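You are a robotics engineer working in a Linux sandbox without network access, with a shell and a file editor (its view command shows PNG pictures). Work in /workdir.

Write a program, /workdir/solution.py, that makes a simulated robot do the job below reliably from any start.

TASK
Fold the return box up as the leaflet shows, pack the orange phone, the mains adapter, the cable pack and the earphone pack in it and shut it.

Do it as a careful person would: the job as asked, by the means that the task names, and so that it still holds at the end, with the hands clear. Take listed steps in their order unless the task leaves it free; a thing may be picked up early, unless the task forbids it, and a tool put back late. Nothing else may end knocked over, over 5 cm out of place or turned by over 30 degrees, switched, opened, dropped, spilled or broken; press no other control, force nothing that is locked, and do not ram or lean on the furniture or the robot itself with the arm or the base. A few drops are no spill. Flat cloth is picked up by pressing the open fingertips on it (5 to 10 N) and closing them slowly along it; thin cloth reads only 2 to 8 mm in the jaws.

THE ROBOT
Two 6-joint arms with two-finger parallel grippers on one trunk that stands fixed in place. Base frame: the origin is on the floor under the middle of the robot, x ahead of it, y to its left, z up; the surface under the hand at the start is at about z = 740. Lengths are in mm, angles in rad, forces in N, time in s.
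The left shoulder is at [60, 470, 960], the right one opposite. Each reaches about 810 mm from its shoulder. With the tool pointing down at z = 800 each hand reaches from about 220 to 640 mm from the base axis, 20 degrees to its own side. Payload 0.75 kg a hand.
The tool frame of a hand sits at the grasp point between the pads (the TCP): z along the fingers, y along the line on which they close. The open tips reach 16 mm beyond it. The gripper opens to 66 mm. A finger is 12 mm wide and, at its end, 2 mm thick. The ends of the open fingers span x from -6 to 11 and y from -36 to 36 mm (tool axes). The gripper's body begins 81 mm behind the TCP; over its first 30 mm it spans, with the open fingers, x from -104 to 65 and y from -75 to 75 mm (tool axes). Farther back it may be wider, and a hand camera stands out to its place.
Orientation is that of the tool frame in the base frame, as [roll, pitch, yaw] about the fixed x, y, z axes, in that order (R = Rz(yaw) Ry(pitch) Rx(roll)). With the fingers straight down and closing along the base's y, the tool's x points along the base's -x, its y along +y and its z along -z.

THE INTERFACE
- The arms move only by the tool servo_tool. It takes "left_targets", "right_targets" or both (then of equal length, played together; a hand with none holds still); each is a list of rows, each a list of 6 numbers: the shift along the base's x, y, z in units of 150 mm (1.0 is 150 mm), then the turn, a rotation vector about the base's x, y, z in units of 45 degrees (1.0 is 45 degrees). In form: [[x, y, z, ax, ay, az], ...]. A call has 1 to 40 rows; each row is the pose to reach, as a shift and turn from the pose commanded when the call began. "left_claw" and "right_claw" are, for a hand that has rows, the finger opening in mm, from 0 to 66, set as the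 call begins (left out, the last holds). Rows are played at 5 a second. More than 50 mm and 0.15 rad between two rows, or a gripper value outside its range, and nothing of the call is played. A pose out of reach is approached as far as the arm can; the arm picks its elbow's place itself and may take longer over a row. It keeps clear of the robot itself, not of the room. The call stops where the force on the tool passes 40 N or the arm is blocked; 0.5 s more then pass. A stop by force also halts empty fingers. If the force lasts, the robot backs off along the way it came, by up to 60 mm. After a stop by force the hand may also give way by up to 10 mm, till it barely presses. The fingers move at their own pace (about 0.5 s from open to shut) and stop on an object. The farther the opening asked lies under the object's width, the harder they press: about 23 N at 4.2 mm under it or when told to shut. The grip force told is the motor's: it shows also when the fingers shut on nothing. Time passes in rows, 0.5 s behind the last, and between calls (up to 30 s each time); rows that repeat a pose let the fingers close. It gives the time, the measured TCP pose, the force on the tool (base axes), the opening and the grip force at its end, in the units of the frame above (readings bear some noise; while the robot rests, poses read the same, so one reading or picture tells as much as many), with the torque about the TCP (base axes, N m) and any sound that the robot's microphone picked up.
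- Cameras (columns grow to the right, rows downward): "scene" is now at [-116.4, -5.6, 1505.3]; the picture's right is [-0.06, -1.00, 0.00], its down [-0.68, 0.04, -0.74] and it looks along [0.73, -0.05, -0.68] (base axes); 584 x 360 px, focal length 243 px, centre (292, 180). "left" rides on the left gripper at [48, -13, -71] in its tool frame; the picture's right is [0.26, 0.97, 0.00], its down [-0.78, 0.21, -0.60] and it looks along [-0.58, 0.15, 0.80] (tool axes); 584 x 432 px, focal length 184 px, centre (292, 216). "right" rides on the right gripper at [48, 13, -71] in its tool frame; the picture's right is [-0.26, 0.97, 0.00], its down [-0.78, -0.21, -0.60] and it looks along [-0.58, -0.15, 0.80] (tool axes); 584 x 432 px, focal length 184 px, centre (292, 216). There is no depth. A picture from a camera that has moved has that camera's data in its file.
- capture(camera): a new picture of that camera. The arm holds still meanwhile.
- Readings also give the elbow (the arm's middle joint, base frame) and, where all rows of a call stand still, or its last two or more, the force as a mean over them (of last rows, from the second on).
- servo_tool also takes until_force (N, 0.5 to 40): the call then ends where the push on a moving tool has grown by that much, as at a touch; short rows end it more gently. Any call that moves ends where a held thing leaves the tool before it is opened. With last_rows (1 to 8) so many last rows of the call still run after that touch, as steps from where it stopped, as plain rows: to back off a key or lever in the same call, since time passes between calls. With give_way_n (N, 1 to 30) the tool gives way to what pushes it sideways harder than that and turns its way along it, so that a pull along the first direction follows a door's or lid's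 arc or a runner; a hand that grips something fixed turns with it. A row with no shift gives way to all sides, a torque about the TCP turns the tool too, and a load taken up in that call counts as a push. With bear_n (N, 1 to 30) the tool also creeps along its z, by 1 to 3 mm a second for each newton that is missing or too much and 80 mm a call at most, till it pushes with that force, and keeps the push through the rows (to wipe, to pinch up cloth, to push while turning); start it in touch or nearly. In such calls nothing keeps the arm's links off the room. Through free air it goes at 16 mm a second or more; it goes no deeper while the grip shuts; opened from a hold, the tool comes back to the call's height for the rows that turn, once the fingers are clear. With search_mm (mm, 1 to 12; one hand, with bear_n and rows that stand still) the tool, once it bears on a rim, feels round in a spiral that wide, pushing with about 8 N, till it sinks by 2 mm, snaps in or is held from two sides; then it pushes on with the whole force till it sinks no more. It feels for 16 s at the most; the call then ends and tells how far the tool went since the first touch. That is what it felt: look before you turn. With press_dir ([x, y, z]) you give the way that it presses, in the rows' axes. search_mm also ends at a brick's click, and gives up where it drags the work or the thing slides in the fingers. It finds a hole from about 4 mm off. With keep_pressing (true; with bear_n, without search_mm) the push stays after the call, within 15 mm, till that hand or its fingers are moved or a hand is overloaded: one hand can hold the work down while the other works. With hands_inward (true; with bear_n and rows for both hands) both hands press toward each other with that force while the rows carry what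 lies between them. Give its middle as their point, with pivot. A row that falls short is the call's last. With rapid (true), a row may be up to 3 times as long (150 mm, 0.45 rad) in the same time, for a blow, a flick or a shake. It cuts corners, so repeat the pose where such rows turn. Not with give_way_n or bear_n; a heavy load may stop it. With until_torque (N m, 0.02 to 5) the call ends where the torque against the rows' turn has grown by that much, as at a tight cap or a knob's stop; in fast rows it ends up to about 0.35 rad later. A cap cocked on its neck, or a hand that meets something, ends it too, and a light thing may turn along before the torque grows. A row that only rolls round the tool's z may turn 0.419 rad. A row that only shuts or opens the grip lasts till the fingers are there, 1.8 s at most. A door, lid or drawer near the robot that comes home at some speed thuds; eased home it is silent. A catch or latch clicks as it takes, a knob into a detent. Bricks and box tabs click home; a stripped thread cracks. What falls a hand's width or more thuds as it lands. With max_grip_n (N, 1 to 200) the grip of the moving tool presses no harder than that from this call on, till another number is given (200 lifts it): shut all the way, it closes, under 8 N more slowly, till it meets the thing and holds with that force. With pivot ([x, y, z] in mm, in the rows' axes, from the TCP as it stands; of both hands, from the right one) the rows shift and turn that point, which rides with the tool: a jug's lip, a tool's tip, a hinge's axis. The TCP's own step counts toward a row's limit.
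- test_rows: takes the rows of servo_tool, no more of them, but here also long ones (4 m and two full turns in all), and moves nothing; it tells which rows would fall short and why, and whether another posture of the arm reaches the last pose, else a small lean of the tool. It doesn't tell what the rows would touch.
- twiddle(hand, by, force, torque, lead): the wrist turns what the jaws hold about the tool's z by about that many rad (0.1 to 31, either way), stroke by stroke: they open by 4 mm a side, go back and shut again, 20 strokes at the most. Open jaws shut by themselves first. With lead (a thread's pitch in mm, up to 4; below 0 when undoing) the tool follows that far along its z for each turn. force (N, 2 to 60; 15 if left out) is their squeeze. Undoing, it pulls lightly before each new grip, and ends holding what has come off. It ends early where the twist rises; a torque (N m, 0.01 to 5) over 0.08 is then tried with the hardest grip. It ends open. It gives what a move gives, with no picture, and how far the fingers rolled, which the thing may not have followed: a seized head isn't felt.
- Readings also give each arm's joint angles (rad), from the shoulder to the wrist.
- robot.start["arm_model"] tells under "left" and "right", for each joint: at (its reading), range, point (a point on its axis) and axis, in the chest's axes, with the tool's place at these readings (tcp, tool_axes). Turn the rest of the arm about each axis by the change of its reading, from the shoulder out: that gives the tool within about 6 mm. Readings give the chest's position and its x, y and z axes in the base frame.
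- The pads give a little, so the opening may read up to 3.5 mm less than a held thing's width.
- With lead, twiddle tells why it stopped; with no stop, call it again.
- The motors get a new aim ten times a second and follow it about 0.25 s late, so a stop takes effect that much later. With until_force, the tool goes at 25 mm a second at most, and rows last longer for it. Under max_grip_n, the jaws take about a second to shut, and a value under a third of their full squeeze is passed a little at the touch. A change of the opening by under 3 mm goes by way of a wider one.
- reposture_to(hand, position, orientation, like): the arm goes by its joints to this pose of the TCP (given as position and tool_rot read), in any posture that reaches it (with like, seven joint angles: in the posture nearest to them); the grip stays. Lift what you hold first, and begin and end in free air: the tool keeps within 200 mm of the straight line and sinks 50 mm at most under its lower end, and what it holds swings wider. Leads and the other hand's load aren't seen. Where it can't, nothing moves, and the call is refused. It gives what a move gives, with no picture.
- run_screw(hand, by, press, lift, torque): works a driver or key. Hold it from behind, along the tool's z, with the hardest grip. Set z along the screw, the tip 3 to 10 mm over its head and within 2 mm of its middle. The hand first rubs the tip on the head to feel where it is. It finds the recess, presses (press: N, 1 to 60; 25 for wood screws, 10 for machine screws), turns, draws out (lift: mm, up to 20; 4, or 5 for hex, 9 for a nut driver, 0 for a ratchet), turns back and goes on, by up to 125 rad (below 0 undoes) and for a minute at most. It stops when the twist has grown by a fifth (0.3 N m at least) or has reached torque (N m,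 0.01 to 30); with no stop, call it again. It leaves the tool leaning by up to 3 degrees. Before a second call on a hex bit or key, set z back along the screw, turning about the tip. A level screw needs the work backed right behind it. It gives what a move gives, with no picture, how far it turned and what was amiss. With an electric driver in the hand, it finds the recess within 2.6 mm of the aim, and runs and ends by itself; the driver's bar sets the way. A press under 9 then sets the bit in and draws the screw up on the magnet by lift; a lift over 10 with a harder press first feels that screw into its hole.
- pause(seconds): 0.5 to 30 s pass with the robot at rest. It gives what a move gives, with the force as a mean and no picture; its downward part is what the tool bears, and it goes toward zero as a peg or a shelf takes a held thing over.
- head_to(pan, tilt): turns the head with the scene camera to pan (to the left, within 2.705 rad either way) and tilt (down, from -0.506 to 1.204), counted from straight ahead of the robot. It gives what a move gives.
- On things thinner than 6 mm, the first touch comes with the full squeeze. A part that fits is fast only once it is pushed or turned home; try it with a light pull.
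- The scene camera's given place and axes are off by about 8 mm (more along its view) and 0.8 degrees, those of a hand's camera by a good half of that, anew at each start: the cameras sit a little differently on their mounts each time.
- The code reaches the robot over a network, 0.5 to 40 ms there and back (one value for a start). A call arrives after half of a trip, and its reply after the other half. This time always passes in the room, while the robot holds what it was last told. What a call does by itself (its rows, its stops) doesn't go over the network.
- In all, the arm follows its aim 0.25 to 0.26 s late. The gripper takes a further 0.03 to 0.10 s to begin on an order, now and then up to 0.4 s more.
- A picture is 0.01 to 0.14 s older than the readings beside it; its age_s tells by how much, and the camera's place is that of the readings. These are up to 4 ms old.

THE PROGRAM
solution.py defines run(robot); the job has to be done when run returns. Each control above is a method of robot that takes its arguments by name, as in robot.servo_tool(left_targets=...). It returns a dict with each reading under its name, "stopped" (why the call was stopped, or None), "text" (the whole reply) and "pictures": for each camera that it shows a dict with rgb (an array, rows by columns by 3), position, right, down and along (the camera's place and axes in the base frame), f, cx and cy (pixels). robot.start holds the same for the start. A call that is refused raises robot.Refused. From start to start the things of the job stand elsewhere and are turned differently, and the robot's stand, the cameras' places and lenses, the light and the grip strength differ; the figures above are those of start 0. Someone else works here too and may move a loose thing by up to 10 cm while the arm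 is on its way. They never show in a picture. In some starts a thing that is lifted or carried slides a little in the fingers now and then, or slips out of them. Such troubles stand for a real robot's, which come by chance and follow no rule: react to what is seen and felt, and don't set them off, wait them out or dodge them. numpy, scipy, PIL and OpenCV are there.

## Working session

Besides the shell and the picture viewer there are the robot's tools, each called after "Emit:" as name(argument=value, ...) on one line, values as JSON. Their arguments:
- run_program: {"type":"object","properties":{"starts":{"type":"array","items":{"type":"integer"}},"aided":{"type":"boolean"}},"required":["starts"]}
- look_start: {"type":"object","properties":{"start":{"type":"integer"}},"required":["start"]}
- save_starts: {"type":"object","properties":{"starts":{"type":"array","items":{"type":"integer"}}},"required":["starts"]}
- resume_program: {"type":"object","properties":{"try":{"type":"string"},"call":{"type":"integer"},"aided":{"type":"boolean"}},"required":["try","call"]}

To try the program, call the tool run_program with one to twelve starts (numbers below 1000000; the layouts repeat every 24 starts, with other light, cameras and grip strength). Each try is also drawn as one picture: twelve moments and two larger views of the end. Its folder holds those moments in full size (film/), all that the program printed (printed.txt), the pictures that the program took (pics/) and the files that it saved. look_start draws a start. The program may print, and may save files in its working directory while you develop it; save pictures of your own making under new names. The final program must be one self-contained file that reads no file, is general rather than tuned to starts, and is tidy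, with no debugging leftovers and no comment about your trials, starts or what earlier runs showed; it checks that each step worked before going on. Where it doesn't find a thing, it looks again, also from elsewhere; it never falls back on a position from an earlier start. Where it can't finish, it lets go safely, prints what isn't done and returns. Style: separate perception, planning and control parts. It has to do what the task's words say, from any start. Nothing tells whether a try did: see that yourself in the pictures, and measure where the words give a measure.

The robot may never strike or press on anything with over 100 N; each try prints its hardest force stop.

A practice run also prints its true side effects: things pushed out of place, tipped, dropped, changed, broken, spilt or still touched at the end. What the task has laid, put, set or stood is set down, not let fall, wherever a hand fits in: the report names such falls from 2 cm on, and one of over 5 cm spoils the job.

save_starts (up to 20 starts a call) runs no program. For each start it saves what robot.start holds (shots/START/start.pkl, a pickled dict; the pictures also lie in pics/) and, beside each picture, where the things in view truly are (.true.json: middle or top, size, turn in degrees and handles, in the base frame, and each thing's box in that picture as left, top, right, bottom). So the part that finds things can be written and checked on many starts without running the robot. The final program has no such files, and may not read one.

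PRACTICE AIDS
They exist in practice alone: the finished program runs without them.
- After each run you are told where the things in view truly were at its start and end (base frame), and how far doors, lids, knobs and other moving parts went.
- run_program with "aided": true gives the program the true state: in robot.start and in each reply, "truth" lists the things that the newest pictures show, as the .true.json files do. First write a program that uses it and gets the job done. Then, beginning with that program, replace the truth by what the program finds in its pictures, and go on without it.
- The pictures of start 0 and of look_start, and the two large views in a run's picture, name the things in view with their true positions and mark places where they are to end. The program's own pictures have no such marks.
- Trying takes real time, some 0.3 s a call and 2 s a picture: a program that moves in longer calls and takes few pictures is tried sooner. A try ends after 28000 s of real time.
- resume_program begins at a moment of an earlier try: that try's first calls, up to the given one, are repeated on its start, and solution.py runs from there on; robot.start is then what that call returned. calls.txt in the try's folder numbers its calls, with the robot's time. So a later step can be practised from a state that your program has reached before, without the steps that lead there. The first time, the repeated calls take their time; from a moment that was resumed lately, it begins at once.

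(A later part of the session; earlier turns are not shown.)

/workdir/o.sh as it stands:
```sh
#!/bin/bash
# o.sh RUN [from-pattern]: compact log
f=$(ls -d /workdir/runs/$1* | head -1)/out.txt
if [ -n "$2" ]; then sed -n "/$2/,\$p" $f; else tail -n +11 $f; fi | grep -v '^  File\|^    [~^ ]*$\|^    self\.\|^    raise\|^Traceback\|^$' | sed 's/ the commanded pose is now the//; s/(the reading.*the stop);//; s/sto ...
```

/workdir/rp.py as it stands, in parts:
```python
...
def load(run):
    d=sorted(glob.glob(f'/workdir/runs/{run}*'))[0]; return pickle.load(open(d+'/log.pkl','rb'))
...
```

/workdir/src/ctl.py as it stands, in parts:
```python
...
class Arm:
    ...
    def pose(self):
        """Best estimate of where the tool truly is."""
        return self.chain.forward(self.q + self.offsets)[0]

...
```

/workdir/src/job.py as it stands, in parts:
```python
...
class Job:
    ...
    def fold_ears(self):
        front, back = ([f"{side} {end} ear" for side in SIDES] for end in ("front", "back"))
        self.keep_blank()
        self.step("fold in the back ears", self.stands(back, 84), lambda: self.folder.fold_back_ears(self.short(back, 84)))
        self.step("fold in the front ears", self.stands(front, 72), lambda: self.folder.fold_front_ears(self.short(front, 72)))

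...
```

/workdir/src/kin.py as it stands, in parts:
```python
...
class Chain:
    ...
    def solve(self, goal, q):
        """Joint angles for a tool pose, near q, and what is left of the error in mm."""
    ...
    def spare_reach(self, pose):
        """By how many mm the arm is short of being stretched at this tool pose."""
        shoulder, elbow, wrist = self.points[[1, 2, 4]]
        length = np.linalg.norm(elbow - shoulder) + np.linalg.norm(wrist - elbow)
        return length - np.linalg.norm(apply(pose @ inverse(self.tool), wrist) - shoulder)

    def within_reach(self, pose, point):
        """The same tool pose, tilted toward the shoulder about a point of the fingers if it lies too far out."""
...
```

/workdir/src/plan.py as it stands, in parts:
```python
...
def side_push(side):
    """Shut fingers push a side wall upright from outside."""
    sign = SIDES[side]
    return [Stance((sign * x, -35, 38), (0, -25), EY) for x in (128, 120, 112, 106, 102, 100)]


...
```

```bash
cd /workdir; ./o.sh 075_start0 "lock the front"; echo; ./o.sh 075_start9 "lock the front"; echo; ./o.sh 075_start14 "lock the front"
```

```text
- lock the front wall @289
  304l 27/1.00 e-5,-4,-0.1 lift_edge
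  323l 27/0.96 e-5,-4,-0.3 FW5:4 WT28:27~3 IW4:5~3 lift_edge
  344l 109/1.00 e-6,1,-0.7 FW49:55 WT28:23 FBE89:85 fold_front
  391s 193/0.91 e-10,-1,0.3 FW75?:50~8 WT31?:35~6 IW3:45~25 NS58?:82 NFE94?:83 FS58?:75 FFE94?:86 
- lock the front wall @391
  403l 14/0.64 none e-12,-1,0.4 FW74:50~8 WT31:35~6 IW3:45~25 NS58:82 NFE94:83 FS58:75 FFE94?:86~3 fold_front
  !! lock the front wall: the front wall is not seen to rise
  411s 289/0.96 e-14,-2,0.7 WT31?:35~6 IW3:25~25 NS58?:75 NFE94?:81 FS58?:68 FFE94?:85~3 
              self.folder.fold_front, 2)
    return _step(s,task,done,w,*a,**k)
job.Unfinished: could not lock the front wall
END [431 -12 176.5] FW74? WT31? IW3 NS58? NFE94? NBE90 FS58? FFE94? FBE89? ora[  51. -387.    6.] mai[-186. -300.   10.] cab[ 72. 372.   8.] ear[-219.  325.    8.]

- lock the front wall @288
  301r 29/1.00 e6,3,0.2 lift_edge
  319r 28/0.96 e6,4,0.2 WT24:27~3 IW9:5~3 lift_edge
  341r 127/0.94 e5,3,0.4 FW49:52 IW9:5 FFE86:82 FBE90:85 fold_front
  !362 STOP row 1 (right hand): the force on the tool passed its limit at 40 N (the reading fold_front>lock_front
  !! lock the front wall: row 1 (right hand): the force on the tool passed its limit at 40 N  measured one
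  370s 262/0.96 e7,1,0.1 FW54?:47 WT32?:34~5 IW10:25~25 NS79?:77 NFE86?:81 NBE90:84 FS81?:84 FBE90?:85 
- lock the front wall @370
  384r 112/1.00 e6,6,0.1 IW9:15 NFE86:81 NBE90:84 FBE90:86 fold_front
  !403 STOP row 1 (right hand): the force on the tool passed its limit at 40 N (the reading fold_front>lock_front
  !! lock the front wall: row 1 (right hand): the force on the tool passed its limit at 40 N  measured one
  411s 249/0.99 e8,-3,0.2 FW54?:48 IW10?:30~25 NFE86?:81 NBE90:84 
              self.folder.fold_front, 2)
    return _step(s,task,done,w,*a,**k)
job.Unfinished: could not lock the front wall
END [400 50 2.8] FW54? WT32? IW10? NS81? NFE86? NBE90 FS81? FFE86? FBE90 ora[-181.  297.    6.] mai[ 77. 322.  10.] cab[-229. -438.    8.] ear[ 100. -422.    8.]

- lock the front wall @259
  274l 28/0.96 e4,0,-0.0 lift_edge
  292l 27/0.96 e3,-1,-0.4 WT29:29~3 IW5:5~3 lift_edge
  314l 107/1.00 e3,-2,-0.6 FW48:47 FS84:88 fold_front
  !339 STOP row 1 (left hand): the held thing left the tool;  fold_front>lock_front
  !342 STOP row 1 (left hand): the held thing left the tool;  fold_front>lock_front
  !348 STOP row 1 (left hand): the held thing left the tool;  fold_front>lock_front
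  !353 STOP row 1 (left hand): the held thing left the tool;  fold_front>lock_front
  !360 heard click, click fold_front>lock_front
  365s 333/0.91 e4,0,-0.9 FW90:90 WT81:92 IW98?:92 NS89?:88 NFE90:87 FS89?:94 FFE90?:90 
== fold_front call 365 clock 506 [410 6 178.7] FW90 WT81 IW98? NS89? NFE90 NBE90? FS89? FFE90? FBE90?
- slide the box @365
  368l 69/1.00 e4,1,-0.5 WT81:92 IW98:92 FS89:93 grip_wall
  375s 329/0.95 e10,1,-0.8 WT82:95 FS89:96 
- crease the near wing @375
  388l 47/0.98 e7,-3,-0.9 WT82?:95~3 FS89:96 lift_edge
  408l 47/0.98 e7,-1,-1.1 WT82?:95~4 NW45:48 FS89:96 lift_edge
  416l 71/1.00 e5,-2,-0.5 WT82?:95~4 NW101:102 FS89:96~3 fold_edge
  421s 347/0.91 e9,-1,-0.4 WT82:95~4 NS89:85 NFE90:86 FS89:97 FFE90?:85~3 
- crease the far wing @421
  437r 114/0.97 e4,1,-0.2 WT82?:94~4 NFE90?:86 FS89:94 FFE90?:85~4 lift_edge
  452r 109/0.94 e4,2,-0.2 WT82?:93~3 NFE90?:86~3 FS89:92 FFE90?:85~4 FW16:15 lift_edge
  459r 88/0.78 e4,2,0.6 WT82?:93~4 NFE90?:86~4 FFE90?:85~4 FW100:104 fold_edge
  464s 357/0.93 e10,1,-0.9 WT82:93~3 NFE90?:85 FS89:94 FFE90?:85 FBE90?:94 FW100?:105 
- crease the flap @464
  479r 43/0.95 e7,-2,-0.7 WT82:93~4 NFE90?:85 FS89:93 FFE90?:85~4 FBE90:94 FW100:105 lift_edge
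  496r 42/0.98 e7,-2,-0.9 WT82:93~4 flap9:8 NFE90?:85~3 FS89:92 FFE90?:85~4 FBE90:94 FW100:106 lift_edge
  514r 39/0.97 e8,-1,-0.7 WT82:93~4 flap50:51 NFE90?:85~4 FFE90?:85~4 FBE90:94 FW100:105 lift_edge
  522r 32/0.97 e7,-0,-0.8 WT82:93~4 flap70:69 NFE90?:85~4 FFE90?:85~4 FBE90:94 FW99:104 fold_edge
  527s 357/0.93 e8,-1,-0.9 WT82:94~3 NS89:85 NFE90?:85 FS89:95 FFE90?:85~3 FBE90?:95 FW99?:105 
== crease_lid call 527 clock 753 [396 129 182.4] FW90? WT82 IW97 flap70 NS89 NFE90? NBE90? NW101 FS89 FFE90? FBE90? FW99?
- slide the box @527
  530l 71/0.92 e4,-0,-0.5 WT82:94~4 NFE90?:85 FS89:94 FFE90?:83 FW99:104 grip_wall
  537s 329/0.98 e4,-1,-0.4 WT82:94~4 NFE90?:85 FS89?:94 FFE90?:83 FW99:104 
- raise the back wall @537
  540l 75/0.97 e4,-1,-0.4 WT82:94~4 NFE90?:85 FS89:93 FFE90?:84 FW99:104 grip_wall
  545r 100/0.93 e4,-1,-0.6 WT82:94~3 NFE90?:85 FFE90:84 lift_by_flap
  556r 34/0.97 e4,0,-0.3 WT83:94~4 BW-0?:19~9 flap64:69 NFE90?:85 FFE90:84 lift_by_flap
  575s 316/0.99 e4,-1,-0.4 WT83:94~4 BW44:38 lid7:13 flap64:70 NFE90?:85 FS89?:94 FFE90?:84 
== raise_back call 575 clock 828 [411 2 180.9] FW89 WT83 IW96? BW44 lid7 flap64 NS89? NFE90? NBE90? NW101 FS89? FFE90? FBE90? FW99
- slide the box @575
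  578l 72/0.97 e4,-1,-0.4 WT83:94~4 BW44:38 lid7:13 flap64?:70 NFE90?:86 FS89:94 FFE90:85 grip_wall
  585s 349/0.96 e3,-3,0.3 WT83?:94 BW42?:38 lid6?:11 flap64?:68 NFE90?:84 FFE90:85 
- pack the earphone pack @585
  587r 0/0.00 none e3,-3,0.3 WT83?:94~3 BW42:38 lid6:11 flap64:68 NFE90?:84 FFE90?:85 pick
    item earph r [500, -359, 749] t0 e-1,-2,-1 [1.25]
  589r 0/0.00 none e3,-3,0.3 WT83?:94~4 BW42:38~3 lid6:11~3 flap64:68 NFE90?:84 FFE90?:85 pick
    item earph r [500, -359, 749] t0 e-1,-2,-1 [1.24]
  594r 28/0.96 e4,-1,0.0 FW89:94 WT83:93~3 BW42:38~3 lid6:11~4 NFE90?:84~3 FFE90?:85 regauge
    held earph guess [440, 25, 814] t0 e4,-1,-0 z812 seen False
  602s 347/0.97 e2,-3,0.7 WT83?:94~3 lid6?:10~3 NS89:92 NFE90?:85 FFE90?:85 
    item cable s NOT FOUND [1.27]
  603s 348/0.97 e3,-4,0.7 WT83?:95~3 lid6?:10 NS89:93 NFE90?:85 FFE90?:85 
    item cable s NOT FOUND 
  605s 347/0.96 e3,-4,0.7 FW89?:86 WT83?:96~3 BW42?:38 lid6?:10~3 flap64?:68 NS89:94 NFE90?:85 FFE90?:85 
    item cable s NOT FOUND 
  607s 350/0.95 e3,-5,0.7 FW89?:85 WT83?:97~3 NS89:94 NFE90?:85 FFE90?:84 
    item cable s NOT FOUND 
  609s 354/0.96 e4,-4,0.6 FW89?:85 WT83?:98~3 IW96?:92~4 NS89:95 NFE90?:85 NW101:104 FFE90?:84 
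    item cable s NOT FOUND 
  !! Not in sight: cable pack
- pack the cable pack @609
  611r 0/0.00 none e4,-4,0.6 FW89?:85 WT83?:98~4 IW96?:92~4 NS89:95 NFE90?:85 NW101:104 FFE90?:84 pick
    item cable r [621, -261, 750] t0 e1,-1,-1 [1.03]
  613r 0/0.00 none e4,-4,0.6 FW89?:85 WT83?:98~4 IW96?:92~4 NS89:95 NFE90?:85 NW101:104 FFE90?:84 pick
    item cable r [621, -261, 750] t0 e3,-2,-1 [0.9]
  618r 56/0.96 e5,-4,0.8 FW89:82 WT83:97~3 IW96:91~3 NS89:95 NFE90?:85 NW101:104 FFE90?:84~3 regauge
    held cable guess [422, -49, 814] t0 e4,0,0 z812 seen [422, -49, 814] t0 e3,2,-2
  627s 347/0.97 e5,-5,0.7 FW89?:84 WT83?:99~3 IW96?:91~3 flap64?:68 NS89:96 NFE90?:85 NW101:104 FFE90?:84 
- pack the orange phone @627
  629l 0/0.00 none e5,-5,0.8 FW89:84 WT83:99~4 IW96:91~4 flap64?:68 NS89?:96 NFE90?:85 NW101?:104 FFE90?:84 pick
    item orang l [505, 328, 748] t0 e3,-1,-0 [1.11]
  631l 0/0.00 none e5,-5,0.8 FW89:84 WT83:99~4 IW96:91~4 flap64?:68 NS89?:96 NFE90?:85 NW101?:104 FFE90?:84 pick
    item orang l [505, 328, 748] t0 e3,-2,-0 [1.05]
  636l 22/1.00 e8,-5,0.4 FW89:83 WT83:99~3 IW96:91~3 NS89:96 NFE90?:85~3 NW101:104~3 FFE90?:84~3 FBE90:94 regauge
    held orang guess [371, -25, 810] t2 e3,-0,-0 z810 seen False
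  644s 350/0.95 e6,-4,0.8 FW90?:84 WT83?:99~3 IW96?:90~4 flap64?:69 NS89:95 NFE90?:85 NW101:104 FFE90?:84 
- pack the mains adapter @644
  646l 40/1.00 e6,-4,0.4 FW90:84 WT83:99~4 IW96:90~4 flap64?:69 NS89?:95 NFE90?:85 NW101?:104 FFE90?:84 pick
    item mains l [366, 284, 751] t0 e1,-2,1 [0.9]
  648l 0/0.00 none e6,-4,0.4 FW90:84 WT83:99~4 IW96:90~4 flap64?:69 NS89?:95 NFE90?:85~3 NW101?:104~3 FFE90?:84 pick
    item mains l [366, 284, 751] t0 e-2,-2,2 [0.84]
  653l 137/0.96 e5,-3,0.1 WT83:99~4 IW96:90~4 flap64?:69~3 NS89:94 NFE90?:85~3 NW101?:104~3 FFE90:81 regauge
    held mains guess [394, 52, 814] t0 e3,3,1 z812 seen [394, 52, 814] t0 e1,-4,-3
  661s 344/0.97 e5,-4,0.9 FW90?:85 WT83?:99~3 IW96?:90~4 flap64?:69 NS89:94 NFE90?:85 NW101:104 FFE90:81 
    item mains s NOT FOUND [0.65, 0.65]
  662s 345/0.97 e5,-4,0.9 FW90?:85 WT83?:99~3 IW96?:90~3 flap64?:70 NS89:94 NFE90?:84 NW101:104 FFE90:82 
    item mains s NOT FOUND [0.62]
  664s 342/0.96 e4,-4,0.8 FW90?:86 WT83?:100~3 IW96?:91~4 flap64?:69 NS89:94 NFE90?:85 FFE90:83 
    item mains s NOT FOUND 
  666s 348/0.96 e4,-5,0.9 WT83?:99~3 IW96?:91~4 flap64?:69 NS89:93 NFE90?:84 FFE90:83 
    item mains s NOT FOUND [0.59]
  668s 351/0.96 e5,-4,0.9 FW90?:85 WT83?:99~3 IW96?:91~4 flap64?:69 NS89:94 NFE90?:84 FFE90:84 
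    item mains s NOT FOUND 
  !! Not in sight: mains adapter
- pack the mains adapter @668
  !! pack the mains adapter: the mains adapter is not in sight
  674s 349/0.96 e5,-4,0.8 FW90?:86 WT83?:99~3 IW96?:91~4 flap64?:69 NS89:95 NFE90?:85 FFE90:84 
    item mains s NOT FOUND 
  675s 347/0.96 e5,-4,0.8 FW90?:86 WT83?:99~3 IW96?:92~4 flap64?:69 NS89:95 NFE90?:85 FFE90:84 
    item mains s NOT FOUND 
  677s 346/0.96 e4,-4,0.7 FW90?:86 WT83?:98~3 IW96?:92~4 flap64?:69 NS89:95 NFE90?:85 FFE90:84 
    item mains s NOT FOUND 
  679s 352/0.95 e4,-5,0.8 FW90?:85 WT83?:98~3 IW96?:92~4 flap64?:68 NS89:95 NFE90?:85 FFE90:84 
    item mains s NOT FOUND 
  681s 351/0.97 e5,-4,0.8 FW90?:85 WT83?:98~3 IW96?:92~4 flap64?:69 NS89:95 NFE90?:85 FFE90:85 
    item mains s NOT FOUND 
  !! Not in sight: mains adapter
- pack the mains adapter @681
  !! pack the mains adapter: the mains adapter is not in sight
  687s 349/0.97 e4,-4,0.8 FW90?:85 WT83?:98~3 IW96?:92~4 flap64?:69 NS89:96 NFE90?:85 FFE90:84 
    item mains s NOT FOUND [0.63]
  688s 349/0.97 e4,-4,0.8 FW90?:85 WT83?:98~3 IW96?:92~3 BW42?:38 flap64?:69 NS89:97 NFE90?:85 FFE90:85 
    item mains s NOT FOUND [0.64]
  690s 347/0.96 e4,-4,0.8 FW90?:86 WT83?:98~3 IW96?:93~4 BW42?:37 flap64?:69 NS89:97 NFE90?:85 NW101:104 FFE90:85 
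    item mains s NOT FOUND 
  692s 352/0.95 e4,-5,0.9 FW90?:86 WT83?:97~3 IW96?:93~4 BW42?:38 lid6?:10~3 flap64?:69 NS89:96 NFE90?:85 FFE90:85 
    item mains s NOT FOUND [0.57]
  694s 353/0.96 e4,-5,0.9 WT83?:97~3 BW42?:37 lid6?:10~3 flap64?:69 NS89:97 NFE90?:86 FFE90:85 
    item mains s NOT FOUND 
  !! Not in sight: mains adapter
- pack the mains adapter @694
  !! pack the mains adapter: the mains adapter is not in sight
  700s 349/0.96 e4,-5,0.9 WT83?:97~3 BW42?:37 lid6?:11~3 flap64?:69 NS89:97 NFE90?:86 FFE90:85 
    item mains s NOT FOUND [0.63]
  701s 350/0.95 e4,-5,0.9 FW90?:86 WT83?:97~3 BW42?:37 lid6?:11~3 flap64?:69 NS89:97 FFE90:85 
    item mains s NOT FOUND [0.65, 0.64]
  703s 341/0.95 e3,-4,0.9 WT83?:97~3 BW42?:36 lid6?:11~3 flap64?:68 NS89:97 FFE90:85 
    item mains s NOT FOUND 
  705s 348/0.95 e4,-5,1.0 WT83?:97~3 BW42?:36 lid6?:12~3 flap64?:69 NS89:96 FFE90:85 
    item mains s NOT FOUND [0.58]
  707s 349/0.96 e4,-5,0.9 FW90?:86 WT83?:96~3 BW42?:36 lid6?:12 flap64?:69 NS89:96 FFE90:85 
    item mains s NOT FOUND 
  !! Not in sight: mains adapter
- pack the mains adapter @707
  !! pack the mains adapter: the mains adapter is not in sight
  713s 348/0.95 e4,-5,0.9 WT83?:96~3 BW42?:36 lid6?:11~3 flap64?:69 NS89:97 FFE90:85 
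    item mains s NOT FOUND 
  714s 348/0.95 e4,-5,0.9 WT83?:96~3 BW42?:36 lid6?:11~3 flap64?:69 NS89:97 FFE90:85 
    item mains s NOT FOUND [0.67]
  716s 344/0.96 e3,-4,0.9 FW90?:86 WT83?:96~3 BW42?:36 lid6?:11~3 flap64?:68 NS89:97 FFE90:84 
    item mains s NOT FOUND 
  718s 347/0.94 e3,-5,1.0 FW90?:86 WT83?:96~3 BW42?:36 lid6?:12 NS89:97 FFE90:84 
    item mains s NOT FOUND [0.77]
  720s 346/0.96 e4,-5,1.0 FW90?:86 WT83?:96~3 BW42?:36 lid6?:12 flap64?:68 NS89:97 NW101:104 FFE90:85 
    item mains s NOT FOUND 
  !! Not in sight: mains adapter
- pack the mains adapter @720
  !! pack the mains adapter: the mains adapter is not in sight
  726s 340/0.95 e4,-5,0.9 FW90?:86 WT83?:95~3 BW42?:36 lid6?:12 flap64?:68 NS89:97 NW101:104 FFE90:85 
    item mains s NOT FOUND [0.64]
  727s 342/0.95 e4,-5,0.9 FW90?:86 WT83?:95~3 BW42?:36 lid6?:12 flap64?:68 NS89:98 NW101:104 FFE90:85 
    item mains s NOT FOUND [0.62]
  729s 336/0.95 e3,-4,0.9 FW90?:86 WT83?:95~3 BW42?:35 lid6?:12~3 flap64?:68 NS89:98 NBE90:86~3 NW101:104 FFE90:85 
    item mains s NOT FOUND 
  731s 344/0.95 e3,-5,1.0 FW90?:85 WT83?:94~3 BW42?:36 lid6?:13 flap64?:68 NS89:97 NBE90:86~3 FFE90:85 
    item mains s NOT FOUND 
  733s 344/0.96 e4,-5,1.0 FW90?:84 WT83?:94~3 BW42?:35 lid6?:13 flap64?:68 NS89:98 NBE90:86~3 NW101:104 FFE90:85 
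    item mains s NOT FOUND 
  !! Not in sight: mains adapter
    return _step(s,task,done,w,*a,**k)
job.Unfinished: could not pack the mains adapter
END [400 -3 255.3] FW90? WT83? IW96? BW42? lid6? flap64? NS89 NFE90? NBE90 NW101 FS89 FFE90 FBE90? FW99? ora[ 30. -16.  10.] mai[-57. -18.  12.] cab[42. 42. 12.] ear[-37.
```

```bash
cd /workdir && python tr.py 075_start0 345 385 left FW WT IW NS FS; echo; python tr.py 075_start9 342 363 right FW WT IW NS FS; echo;  python tr.py 075_start14 315 345 left FW WT IW NS FS
```

```text
345 lock_front -2,-113,120 -3,-178,108 w66 F -1,0,-5 49/28/4/84/76 b426,-13
346 lock_front 0,-119,108 -0,-166,86 w52 F 3,-2,1 49/28/4/84/76 b426,-13
347 lock_front -3,-118,59 -4,-165,37 w52 F -1,1,4 49/28/4/84/76 b426,-13
348 lock_front -2,-109,54 -3,-156,31 w52 F 10,-7,4 50/28/4/84/76 b426,-13
349 lock_front -0,-100,59 -1,-146,35 w52 F 9,-8,2 57/28/4/84/76 b426,-13
350 lock_front 0,-94,61 -0,-140,38 w52 F 10,-8,4 63/28/4/84/76 b426,-13
351 lock_front 1,-89,62 -0,-136,39 w52 F 10,-9,2 67/28/4/83/76 b426,-13
352 lock_front -0,-83,62 -1,-129,40 w52 F 11,-10,2 73/28/4/83/76 b426,-13
353 lock_front 2,-72,63 1,-118,40 w52 F 9,-9,3 83/29/4/83/76 b426,-13
354 lock_front 2,-70,62 1,-117,39 w52 F 10,-8,5 84/30/4/83/76 b426,-13
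355 lock_front 1,-71,61 1,-118,38 w52 F 9,-9,5 85/31/4/83/76 b426,-13
356 lock_front -0,-70,59 -1,-116,36 w52 F 12,-10,5 86/31/4/83/76 b426,-13
357 lock_front -1,-70,58 -2,-116,35 w52 F 9,-9,6 87/31/4/83/76 b426,-13
358 lock_front -2,-69,56 -3,-115,34 w52 F 11,-10,7 89/31/4/83/77 b426,-13
359 lock_front -2,-68,55 -3,-115,32 w52 F 9,-10,6 90/31/4/83/77 b426,-13
360 lock_front -3,-66,55 -4,-113,33 w52 F 13,-12,8 92/31/4/83/77 b426,-13
361 lock_front -3,-65,54 -3,-111,32 w52 F 9,-10,10 93/34/4/82/77 b426,-13
362 lock_front -3,-64,54 -4,-110,31 w52 F 11,-11,12 94/37/4/82/77 b426,-13
363 lock_front -2,-59,53 -4,-105,30 w52 F 12,-13,11 98/43/4/77/74 b426,-13
364 lock_front -3,-52,51 -4,-98,28 w51 F 14,-17,14 105/46/4/71/70 b426,-13
365 lock_front -3,-50,49 -4,-95,27 w51 F 15,-20,18 107/53/4/68/68 b426,-13
366 lock_front -3,-47,48 -4,-92,26 w50 F 18,-24,20 110/58/4/64/64 b426,-13
367 lock_front -3,-37,44 -3,-78,31 w43 F 11,-19,14 119/56/5/52/52 b426,-13
368 lock_front -3,-34,42 -3,-72,32 w40 F 5,-12,13 123/56/5/46/46 b426,-13
369 lock_front -3,-34,42 -2,-70,34 w37 F 1,-7,11 124/53/5/44/44 b426,-13
370 lock_front -3,-35,43 -3,-72,36 w38 F -0,-4,13 123/53/5/43/43 b426,-13
371 lock_front 1,-38,44 1,-72,40 w34 F 3,-4,16 120/53/5/43/43 b426,-13
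372 lock_front 5,-40,45 4,-70,43 w30 F 2,0,18 118/51/4/45/45 b426,-13
373 lock_front 5,-35,41 4,-67,42 w32 F 17,-13,17 125/53/4/43/43 b426,-13
374 lock_front 5,-34,40 4,-67,41 w33 F 19,-10,20 127/53/4/40/40 b426,-13
375 lock_front 5,-34,40 4,-67,41 w34 F 18,-4,21 128/54/4/38/38 b426,-13
376 lock_front 5,-33,39 3,-67,40 w34 F 13,2,22 128/54/4/37/37 b426,-13
377 lock_front 5,-32,37 4,-57,37 w25 F -1,9,29 130/62/2/35/35 b426,-13
378 lock_front 5,-32,38 4,-55,38 w23 F -4,16,16 130/55/2/32/32 b426,-13
379 lock_front 5,-32,39 4,-52,38 w20 F -6,18,14 130/52/2/31/31 b426,-13
380 lock_front 5,-34,40 4,-49,40 w16 F -1,15,13 128/49/2/32/32 b426,-13
381 lock_front 5,-36,43 5,-48,42 w11 F -7,22,14 124/48/2/35/35 b426,-13
382 lock_front 1,-49,44 w0 F -2,12,16 117/31/2/42/42 b426,-13
383 lock_front -7,-67,27 w0 F 0,-1,6 106/28/2/52/52 b426,-13
384 lock_front -7,-61,26 -7,-84,27 w23 F 5,-7,0 115/28/2/50/50 b427,-14
385 lock_front -9,-58,67 -9,-82,67 w24 F 2,-4,-6 93/28/2/54/54 b427,-14

342 lock_front -0,-180,108 -0,-115,120 w66 F 9,-9,-0 49/24/9/85/85 b397,-4
343 lock_front -0,-167,90 -0,-120,113 w52 F -2,1,4 49/24/9/85/85 b397,-4
344 lock_front -2,-168,35 -1,-122,57 w52 F -4,2,4 49/24/9/85/85 b397,-4
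345 lock_front -1,-160,30 -1,-113,53 w52 F 10,-7,4 50/24/9/85/85 b397,-4
346 lock_front 1,-150,34 0,-103,57 w52 F 7,-8,0 57/24/9/85/85 b397,-4
347 lock_front 0,-145,36 0,-98,59 w52 F 10,-9,2 62/24/9/85/85 b397,-4
348 lock_front -0,-140,38 -1,-94,61 w52 F 11,-9,2 66/24/9/84/85 b397,-4
349 lock_front -1,-135,39 -1,-88,62 w52 F 10,-9,3 71/24/9/84/85 b397,-4
350 lock_front -1,-126,40 -1,-80,63 w52 F 11,-9,2 79/24/9/84/84 b397,-4
351 lock_front 3,-117,41 2,-71,64 w52 F 8,-9,4 87/25/9/84/84 b397,-4
352 lock_front 2,-117,40 2,-70,63 w52 F 8,-8,5 88/27/9/84/84 b397,-4
353 lock_front 0,-117,39 1,-70,61 w52 F 11,-10,6 88/27/9/84/84 b397,-4
354 lock_front -1,-116,38 -0,-69,60 w52 F 11,-10,5 89/27/9/84/84 b397,-4
355 lock_front -2,-116,37 -1,-69,59 w52 F 10,-10,8 91/28/9/84/84 b397,-4
356 lock_front -2,-115,36 -1,-68,58 w52 F 7,-9,7 91/31/9/84/84 b397,-4
357 lock_front -2,-113,35 -1,-66,58 w52 F 11,-12,11 91/38/10/84/84 b397,-4
358 lock_front -2,-111,34 -1,-64,56 w52 F 11,-14,14 92/47/11/84/84 b397,-4
359 lock_front -3,-109,33 -2,-63,56 w52 F 6,-9,16 93/50/11/82/84 b397,-4
360 lock_front -3,-109,32 -2,-62,55 w52 F 14,-12,16 93/56/11/82/83 b397,-4
361 lock_front -3,-107,31 -2,-60,53 w52 F 18,-19,18 94/65/11/81/83 b397,-3
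362 lock_front -3,-105,32 -2,-59,54 w51 F 0,-1,5 94/61/10/79/82 b398,-3
363  -3,-105,32 -2,-59,54 w51 F -3,2,5 94/60/10/79/81 b398,-3

315 lock_front -1,-118,122 -1,-183,110 w66 F -6,3,-3 48/30/5/85/84 b410,5
316 lock_front -1,-124,112 -1,-171,89 w52 F -0,1,3 48/30/5/85/84 b410,5
317 lock_front -2,-124,55 -2,-171,32 w52 F -1,1,4 48/30/5/85/84 b410,5
318 lock_front -1,-115,50 -1,-162,28 w52 F 8,-6,4 49/30/5/85/84 b410,5
319 lock_front -0,-107,54 -0,-153,31 w52 F 4,-5,-4 55/30/5/85/84 b410,5
320 lock_front 0,-101,57 0,-147,34 w52 F 7,-7,1 61/30/5/85/84 b410,5
321 lock_front -0,-94,61 -0,-141,38 w52 F 9,-7,1 68/30/5/85/84 b410,5
322 lock_front -1,-89,64 -1,-135,41 w52 F 10,-8,2 72/30/5/85/84 b410,5
323 lock_front -1,-81,65 -1,-127,42 w52 F 9,-9,3 79/31/5/85/84 b410,5
324 lock_front -0,-71,64 -0,-117,41 w52 F 7,-9,4 87/34/5/85/84 b410,5
325 lock_front -0,-71,64 -0,-117,41 w52 F 4,-7,5 87/35/5/85/84 b410,5
326 lock_front -0,-70,63 -0,-117,40 w52 F 8,-8,7 87/38/6/85/84 b410,5
327 lock_front 0,-68,61 -0,-115,39 w52 F 4,-5,8 88/43/7/85/84 b410,5
328 lock_front -0,-67,61 -1,-114,38 w52 F 7,-7,10 88/47/7/85/84 b410,5
329 lock_front -0,-65,59 -1,-112,36 w52 F 9,-6,11 90/52/8/85/84 b410,5
330 lock_front -0,-64,58 -1,-111,35 w53 F 8,-6,13 90/56/9/85/84 b410,5
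331 lock_front -0,-62,57 -1,-110,34 w53 F 9,-5,14 91/60/10/85/85 b410,5
332 lock_front -0,-61,55 -1,-109,32 w53 F 8,-4,15 90/69/10/86/86 b410,5
333 lock_front -0,-62,52 -2,-110,30 w53 F 8,-4,14 89/81/10/88/88 b410,5
334 lock_front -1,-59,50 -3,-106,28 w52 F 16,-10,16 91/86/12/89/89 b410,5
335 lock_front -4,-55,49 -6,-102,26 w52 F 11,-12,18 91/86/15/89/89 b410,5
336 lock_front -3,-48,42 -3,-96,19 w53 F 6,-3,10 90/98/16/90/90 b410,5
337 lock_front -1,-44,38 -2,-91,15 w52 F 5,-5,10 90/98/18/90/90 b410,5
338 lock_front 1,-38,34 1,-77,25 w40 F 9,-9,7 90/98/21/90/90 b410,5
339 lock_front 1,-39,32 1,-77,25 w39 F -4,4,2 90/98/24/90/90 b410,5
340 lock_front 1,-41,31 1,-76,25 w35 F 2,-2,11 90/98/27/90/90 b410,5
341 lock_front 2,-42,27 2,-76,22 w35 F 8,-7,6 90/99/33/90/90 b410,5
342 lock_front 2,-42,25 2,-77,21 w35 F -7,11,1 90/98/38/90/90 b410,5
343 lock_front 2,-48,24 1,-79,22 w32 F 6,-4,6 90/98/46/90/90 b410,5
344 lock_front 1,-49,23 1,-77,22 w28 F 11,-9,6 90/98/48/90/90 b410,5
345 lock_front 1,-46,21 1,-78,22 w33 F 11,-12,4 90/98/46/90/90 b410,5
```

```bash
cd /workdir && python tr.py 074_start0 308 334 left FW WT IW NS FS | cut -d' ' -f1,3,5-; echo;  python tr.py 074_start9 366 394 right FW WT IW NS FS| cut -d' ' -f1,4-; ./o.sh 075_start0 "fold up the near" | sed '/lock the front/,$d'
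```

```text
308 0,-121,75 w52 F 9,-7,3 52/7/17/89/76 b427,-10
309 1,-110,80 w52 F 11,-7,1 59/7/17/89/76 b427,-10
310 1,-106,82 w52 F 11,-7,2 62/7/17/89/76 b427,-10
311 0,-99,84 w52 F 10,-7,1 67/7/17/89/76 b427,-10
312 0,-92,85 w52 F 11,-9,2 71/7/17/89/76 b427,-10
313 -1,-83,85 w52 F 11,-9,2 77/8/18/89/76 b427,-10
314 -1,-76,86 w52 F 12,-9,1 81/8/18/89/76 b427,-10
315 -1,-69,85 w52 F 10,-9,2 86/9/18/89/76 b427,-10
316 -1,-61,83 w52 F 10,-10,3 89/10/20/89/76 b427,-10
317 -1,-55,80 w52 F 11,-11,3 90/13/26/89/76 b427,-10
318 -1,-51,77 w52 F 11,-11,4 91/17/31/89/76 b427,-10
319 -2,-48,75 w52 F 11,-13,6 91/18/35/88/76 b427,-10
320 -1,-45,71 w51 F 12,-15,6 91/19/41/88/77 b427,-10
321 -1,-43,68 w51 F 11,-15,8 91/19/48/88/77 b427,-10
322 -2,-39,64 w52 F 7,-10,7 91/20/55/88/78 b427,-10
323 -2,-37,61 w52 F 4,-9,7 91/20/60/88/78 b427,-10
324 -1,-37,54 w48 F 7,-9,8 91/21/73/88/79 b427,-10
325 -1,-37,51 w48 F 7,-10,9 91/20/78/88/80 b427,-10
326 1,-35,45 w44 F 7,-10,8 91/19/88/88/81 b427,-10
327 1,-36,42 w44 F 7,-10,8 91/19/92/88/81 b427,-10
328 1,-38,38 w41 F 7,-8,8 90/19/99/88/82 b427,-10
329 2,-38,35 w41 F 10,-9,8 90/19/103/88/82 b427,-10
330 4,-36,31 w43 F -3,5,1 88/17/109/88/84 b427,-9
331 4,-40,25 w37 F 6,-4,8 90/20/116/88/84 b427,-9
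332 5,-41,24 w37 F 10,-5,4 90/20/117/88/85 b427,-9
333 4,-45,23 w33 F 13,-9,4 90/24/118/88/85 b427,-9
334 4,-49,22 w28 F 6,-6,1 90/23/124/88/86 b428,-9

366 1,-117,77 w52 F 8,-7,3 50/19/13/88/84 b384,4
367 1,-106,81 w52 F 9,-7,2 57/19/13/87/84 b384,4
368 -1,-101,84 w52 F 9,-8,2 61/19/13/87/84 b384,4
369 -0,-96,85 w52 F 9,-9,2 64/19/13/87/84 b384,4
370 -0,-89,85 w52 F 9,-10,1 69/20/13/87/84 b384,4
371 1,-80,86 w52 F 10,-10,2 74/20/13/87/84 b384,4
372 0,-73,85 w52 F 10,-10,2 78/22/14/87/84 b384,4
373 -0,-65,84 w52 F 11,-10,2 83/23/14/87/84 b384,4
374 -0,-59,82 w52 F 10,-10,2 87/24/15/87/84 b384,4
375 -0,-52,80 w52 F 11,-10,3 90/25/16/87/84 b384,4
376 -1,-48,76 w52 F 11,-11,4 90/30/19/87/84 b384,4
377 -1,-46,74 w52 F 10,-12,4 90/33/21/87/84 b384,4
378 -1,-43,70 w52 F 9,-12,6 91/38/24/87/84 b384,4
379 -1,-41,66 w52 F 9,-11,6 91/43/27/87/84 b384,4
380 -1,-39,62 w52 F 9,-11,7 91/49/28/87/84 b384,4
381 -1,-38,57 w52 F 9,-10,8 91/56/28/88/84 b384,4
382 -1,-36,53 w48 F 10,-10,7 91/63/27/88/85 b384,4
383 -1,-36,50 w48 F 10,-11,6 91/67/28/88/86 b384,4
384 -1,-36,46 w44 F 10,-11,6 91/73/28/88/87 b384,4
385 -1,-37,41 w44 F 9,-9,5 90/80/28/88/88 b384,4
386 -1,-39,37 w40 F 8,-10,7 89/88/28/89/89 b384,4
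387 -1,-40,35 w41 F 8,-10,4 89/92/27/90/90 b384,4
388 -1,-42,33 w36 F 9,-10,5 88/97/28/90/90 b384,4
389 -1,-43,31 w36 F 7,-9,5 88/97/31/90/90 b384,4
390 -1,-45,29 w33 F 6,-8,6 88/97/36/90/90 b384,4
391 1,-49,24 w28 F 8,-10,7 88/98/46/90/90 b384,4
392 -0,-45,22 w32 F 12,-13,4 88/97/44/90/90 b384,4
393 -1,-45,18 w33 F 8,-9,8 88/97/47/90/90 b384,4
394 -1,-46,11 w32 F 9,-9,6 88/97/54/90/90 b384,4
- fold up the near side @60
  74l 99/0.93 e-8,-3,-0.1 lift_edge
  93l 98/0.93 e-7,-1,-0.1 NS5:5 lift_edge
  112l 87/0.91 e-8,-1,0.2 NS48:49 lift_edge
  120l 117/0.91 e-11,-3,0.7 NS84:87 NFE-9:-14~8 NBE-9:-8 fold_edge
  125s 248/0.99 e-6,-3,-0.3 
- fold up the far side @125
  140r 54/0.96 e-6,-2,-0.3 lift_edge
  156r 54/0.98 e-4,-1,-0.3 FS10:8 lift_edge
  172r 52/0.96 e-5,-1,-0.4 FS45:45 lift_edge
  180r 83/0.93 e-5,-3,-0.2 FS84:84 FFE-9:-10 FBE-9:-9 fold_edge
  185s 256/0.98 e-5,-2,-0.2 
== fold_sides call 185 clock 270 [423 -7 177.6] NS83? NFE-9 NBE-9 FS84? FFE-9? FBE-9?
- fold in the back ears @185
  199r 65/0.92 e-5,-4,-0.8 swing_ear
  212r 66/0.97 e-6,-4,-0.1 NS76:76 NBE90:91 swing_ear
  215r 77/0.97 e-5,-3,-0.1 swing_ear
  228r 90/0.89 e-5,-3,-0.1 FS74:76 FBE89:91 swing_ear
  233s 263/0.98 e-7,-3,0.1 
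- fold in the front ears @233
  247l 61/0.92 e-6,-3,0.0 swing_ear
  259l 80/0.96 e-6,-3,0.0 NFE85:84 swing_ear
  262l 50/0.98 e-6,-4,-0.1 swing_ear
  274l 87/0.98 e-6,-4,-0.3 FFE86:86 swing_ear
  280l 75/0.96 e-5,-4,-0.2 NS84:84 square_side
  !! fold in the front ears: the left hand cannot reach [547.  18. 796.]
  289s 263/0.98 e-6,-2,-0.2 
== fold_ears call 289 clock 424 [424 -10 177.5] NS84? NFE85? NBE90? FS76? FFE86? FBE89?
```

```bash
cd /workdir && cat > t4.py <<'E'
import sys,pickle,glob; sys.path.insert(0,'/workdir/src')
from job import *; import devrun
np.set_printoptions(precision=2,suppress=True,linewidth=200)
job,n,B=pickle.load(open('runs/075_start0/fold_ears.snap','rb'))
a=job.arms['left']; print(a.chain.limits.T)
q=a.q.copy()
for z in (47,30,15,0):
    P=job.hands.pose('left',side_push('far')[0].but(z*UP)); P2=a.chain.within_reach(P,a.contact)
    for k in range(3): q,m=a.chain.solve(P2,q)
    print(P[:3,3],a.chain.spare_reach(P),a.chain.spare_reach(P2),q,m)
E
python t4.py
```

```text
[[-3.05 -1.82  0.03 -3.05 -1.83 -3.05]
 [ 3.05  1.22  3.11  3.05  2.2   3.05]]
[547.85  19.15 842.69] -10.700366799720655 3.951930350110956 [ 0.64  1.16  0.43  0.39  1.25 -1.06] 0.010750068120419344
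[547.85  19.15 825.69] -9.17282086166972 3.997945994134625 [ 0.64  1.19  0.43  0.39  1.23 -1.07] 0.009194112603845676
[547.85  19.15 810.69] -8.212758825132141 3.995886715199049 [ 0.64  1.21  0.43  0.39  1.21 -1.08] 0.006918000800324141
[547.85  19.15 795.69] -7.618038595643043 3.992736160174445 [ 0.64  1.22  0.43  0.39  1.19 -1.08] 11.440493112715448
```

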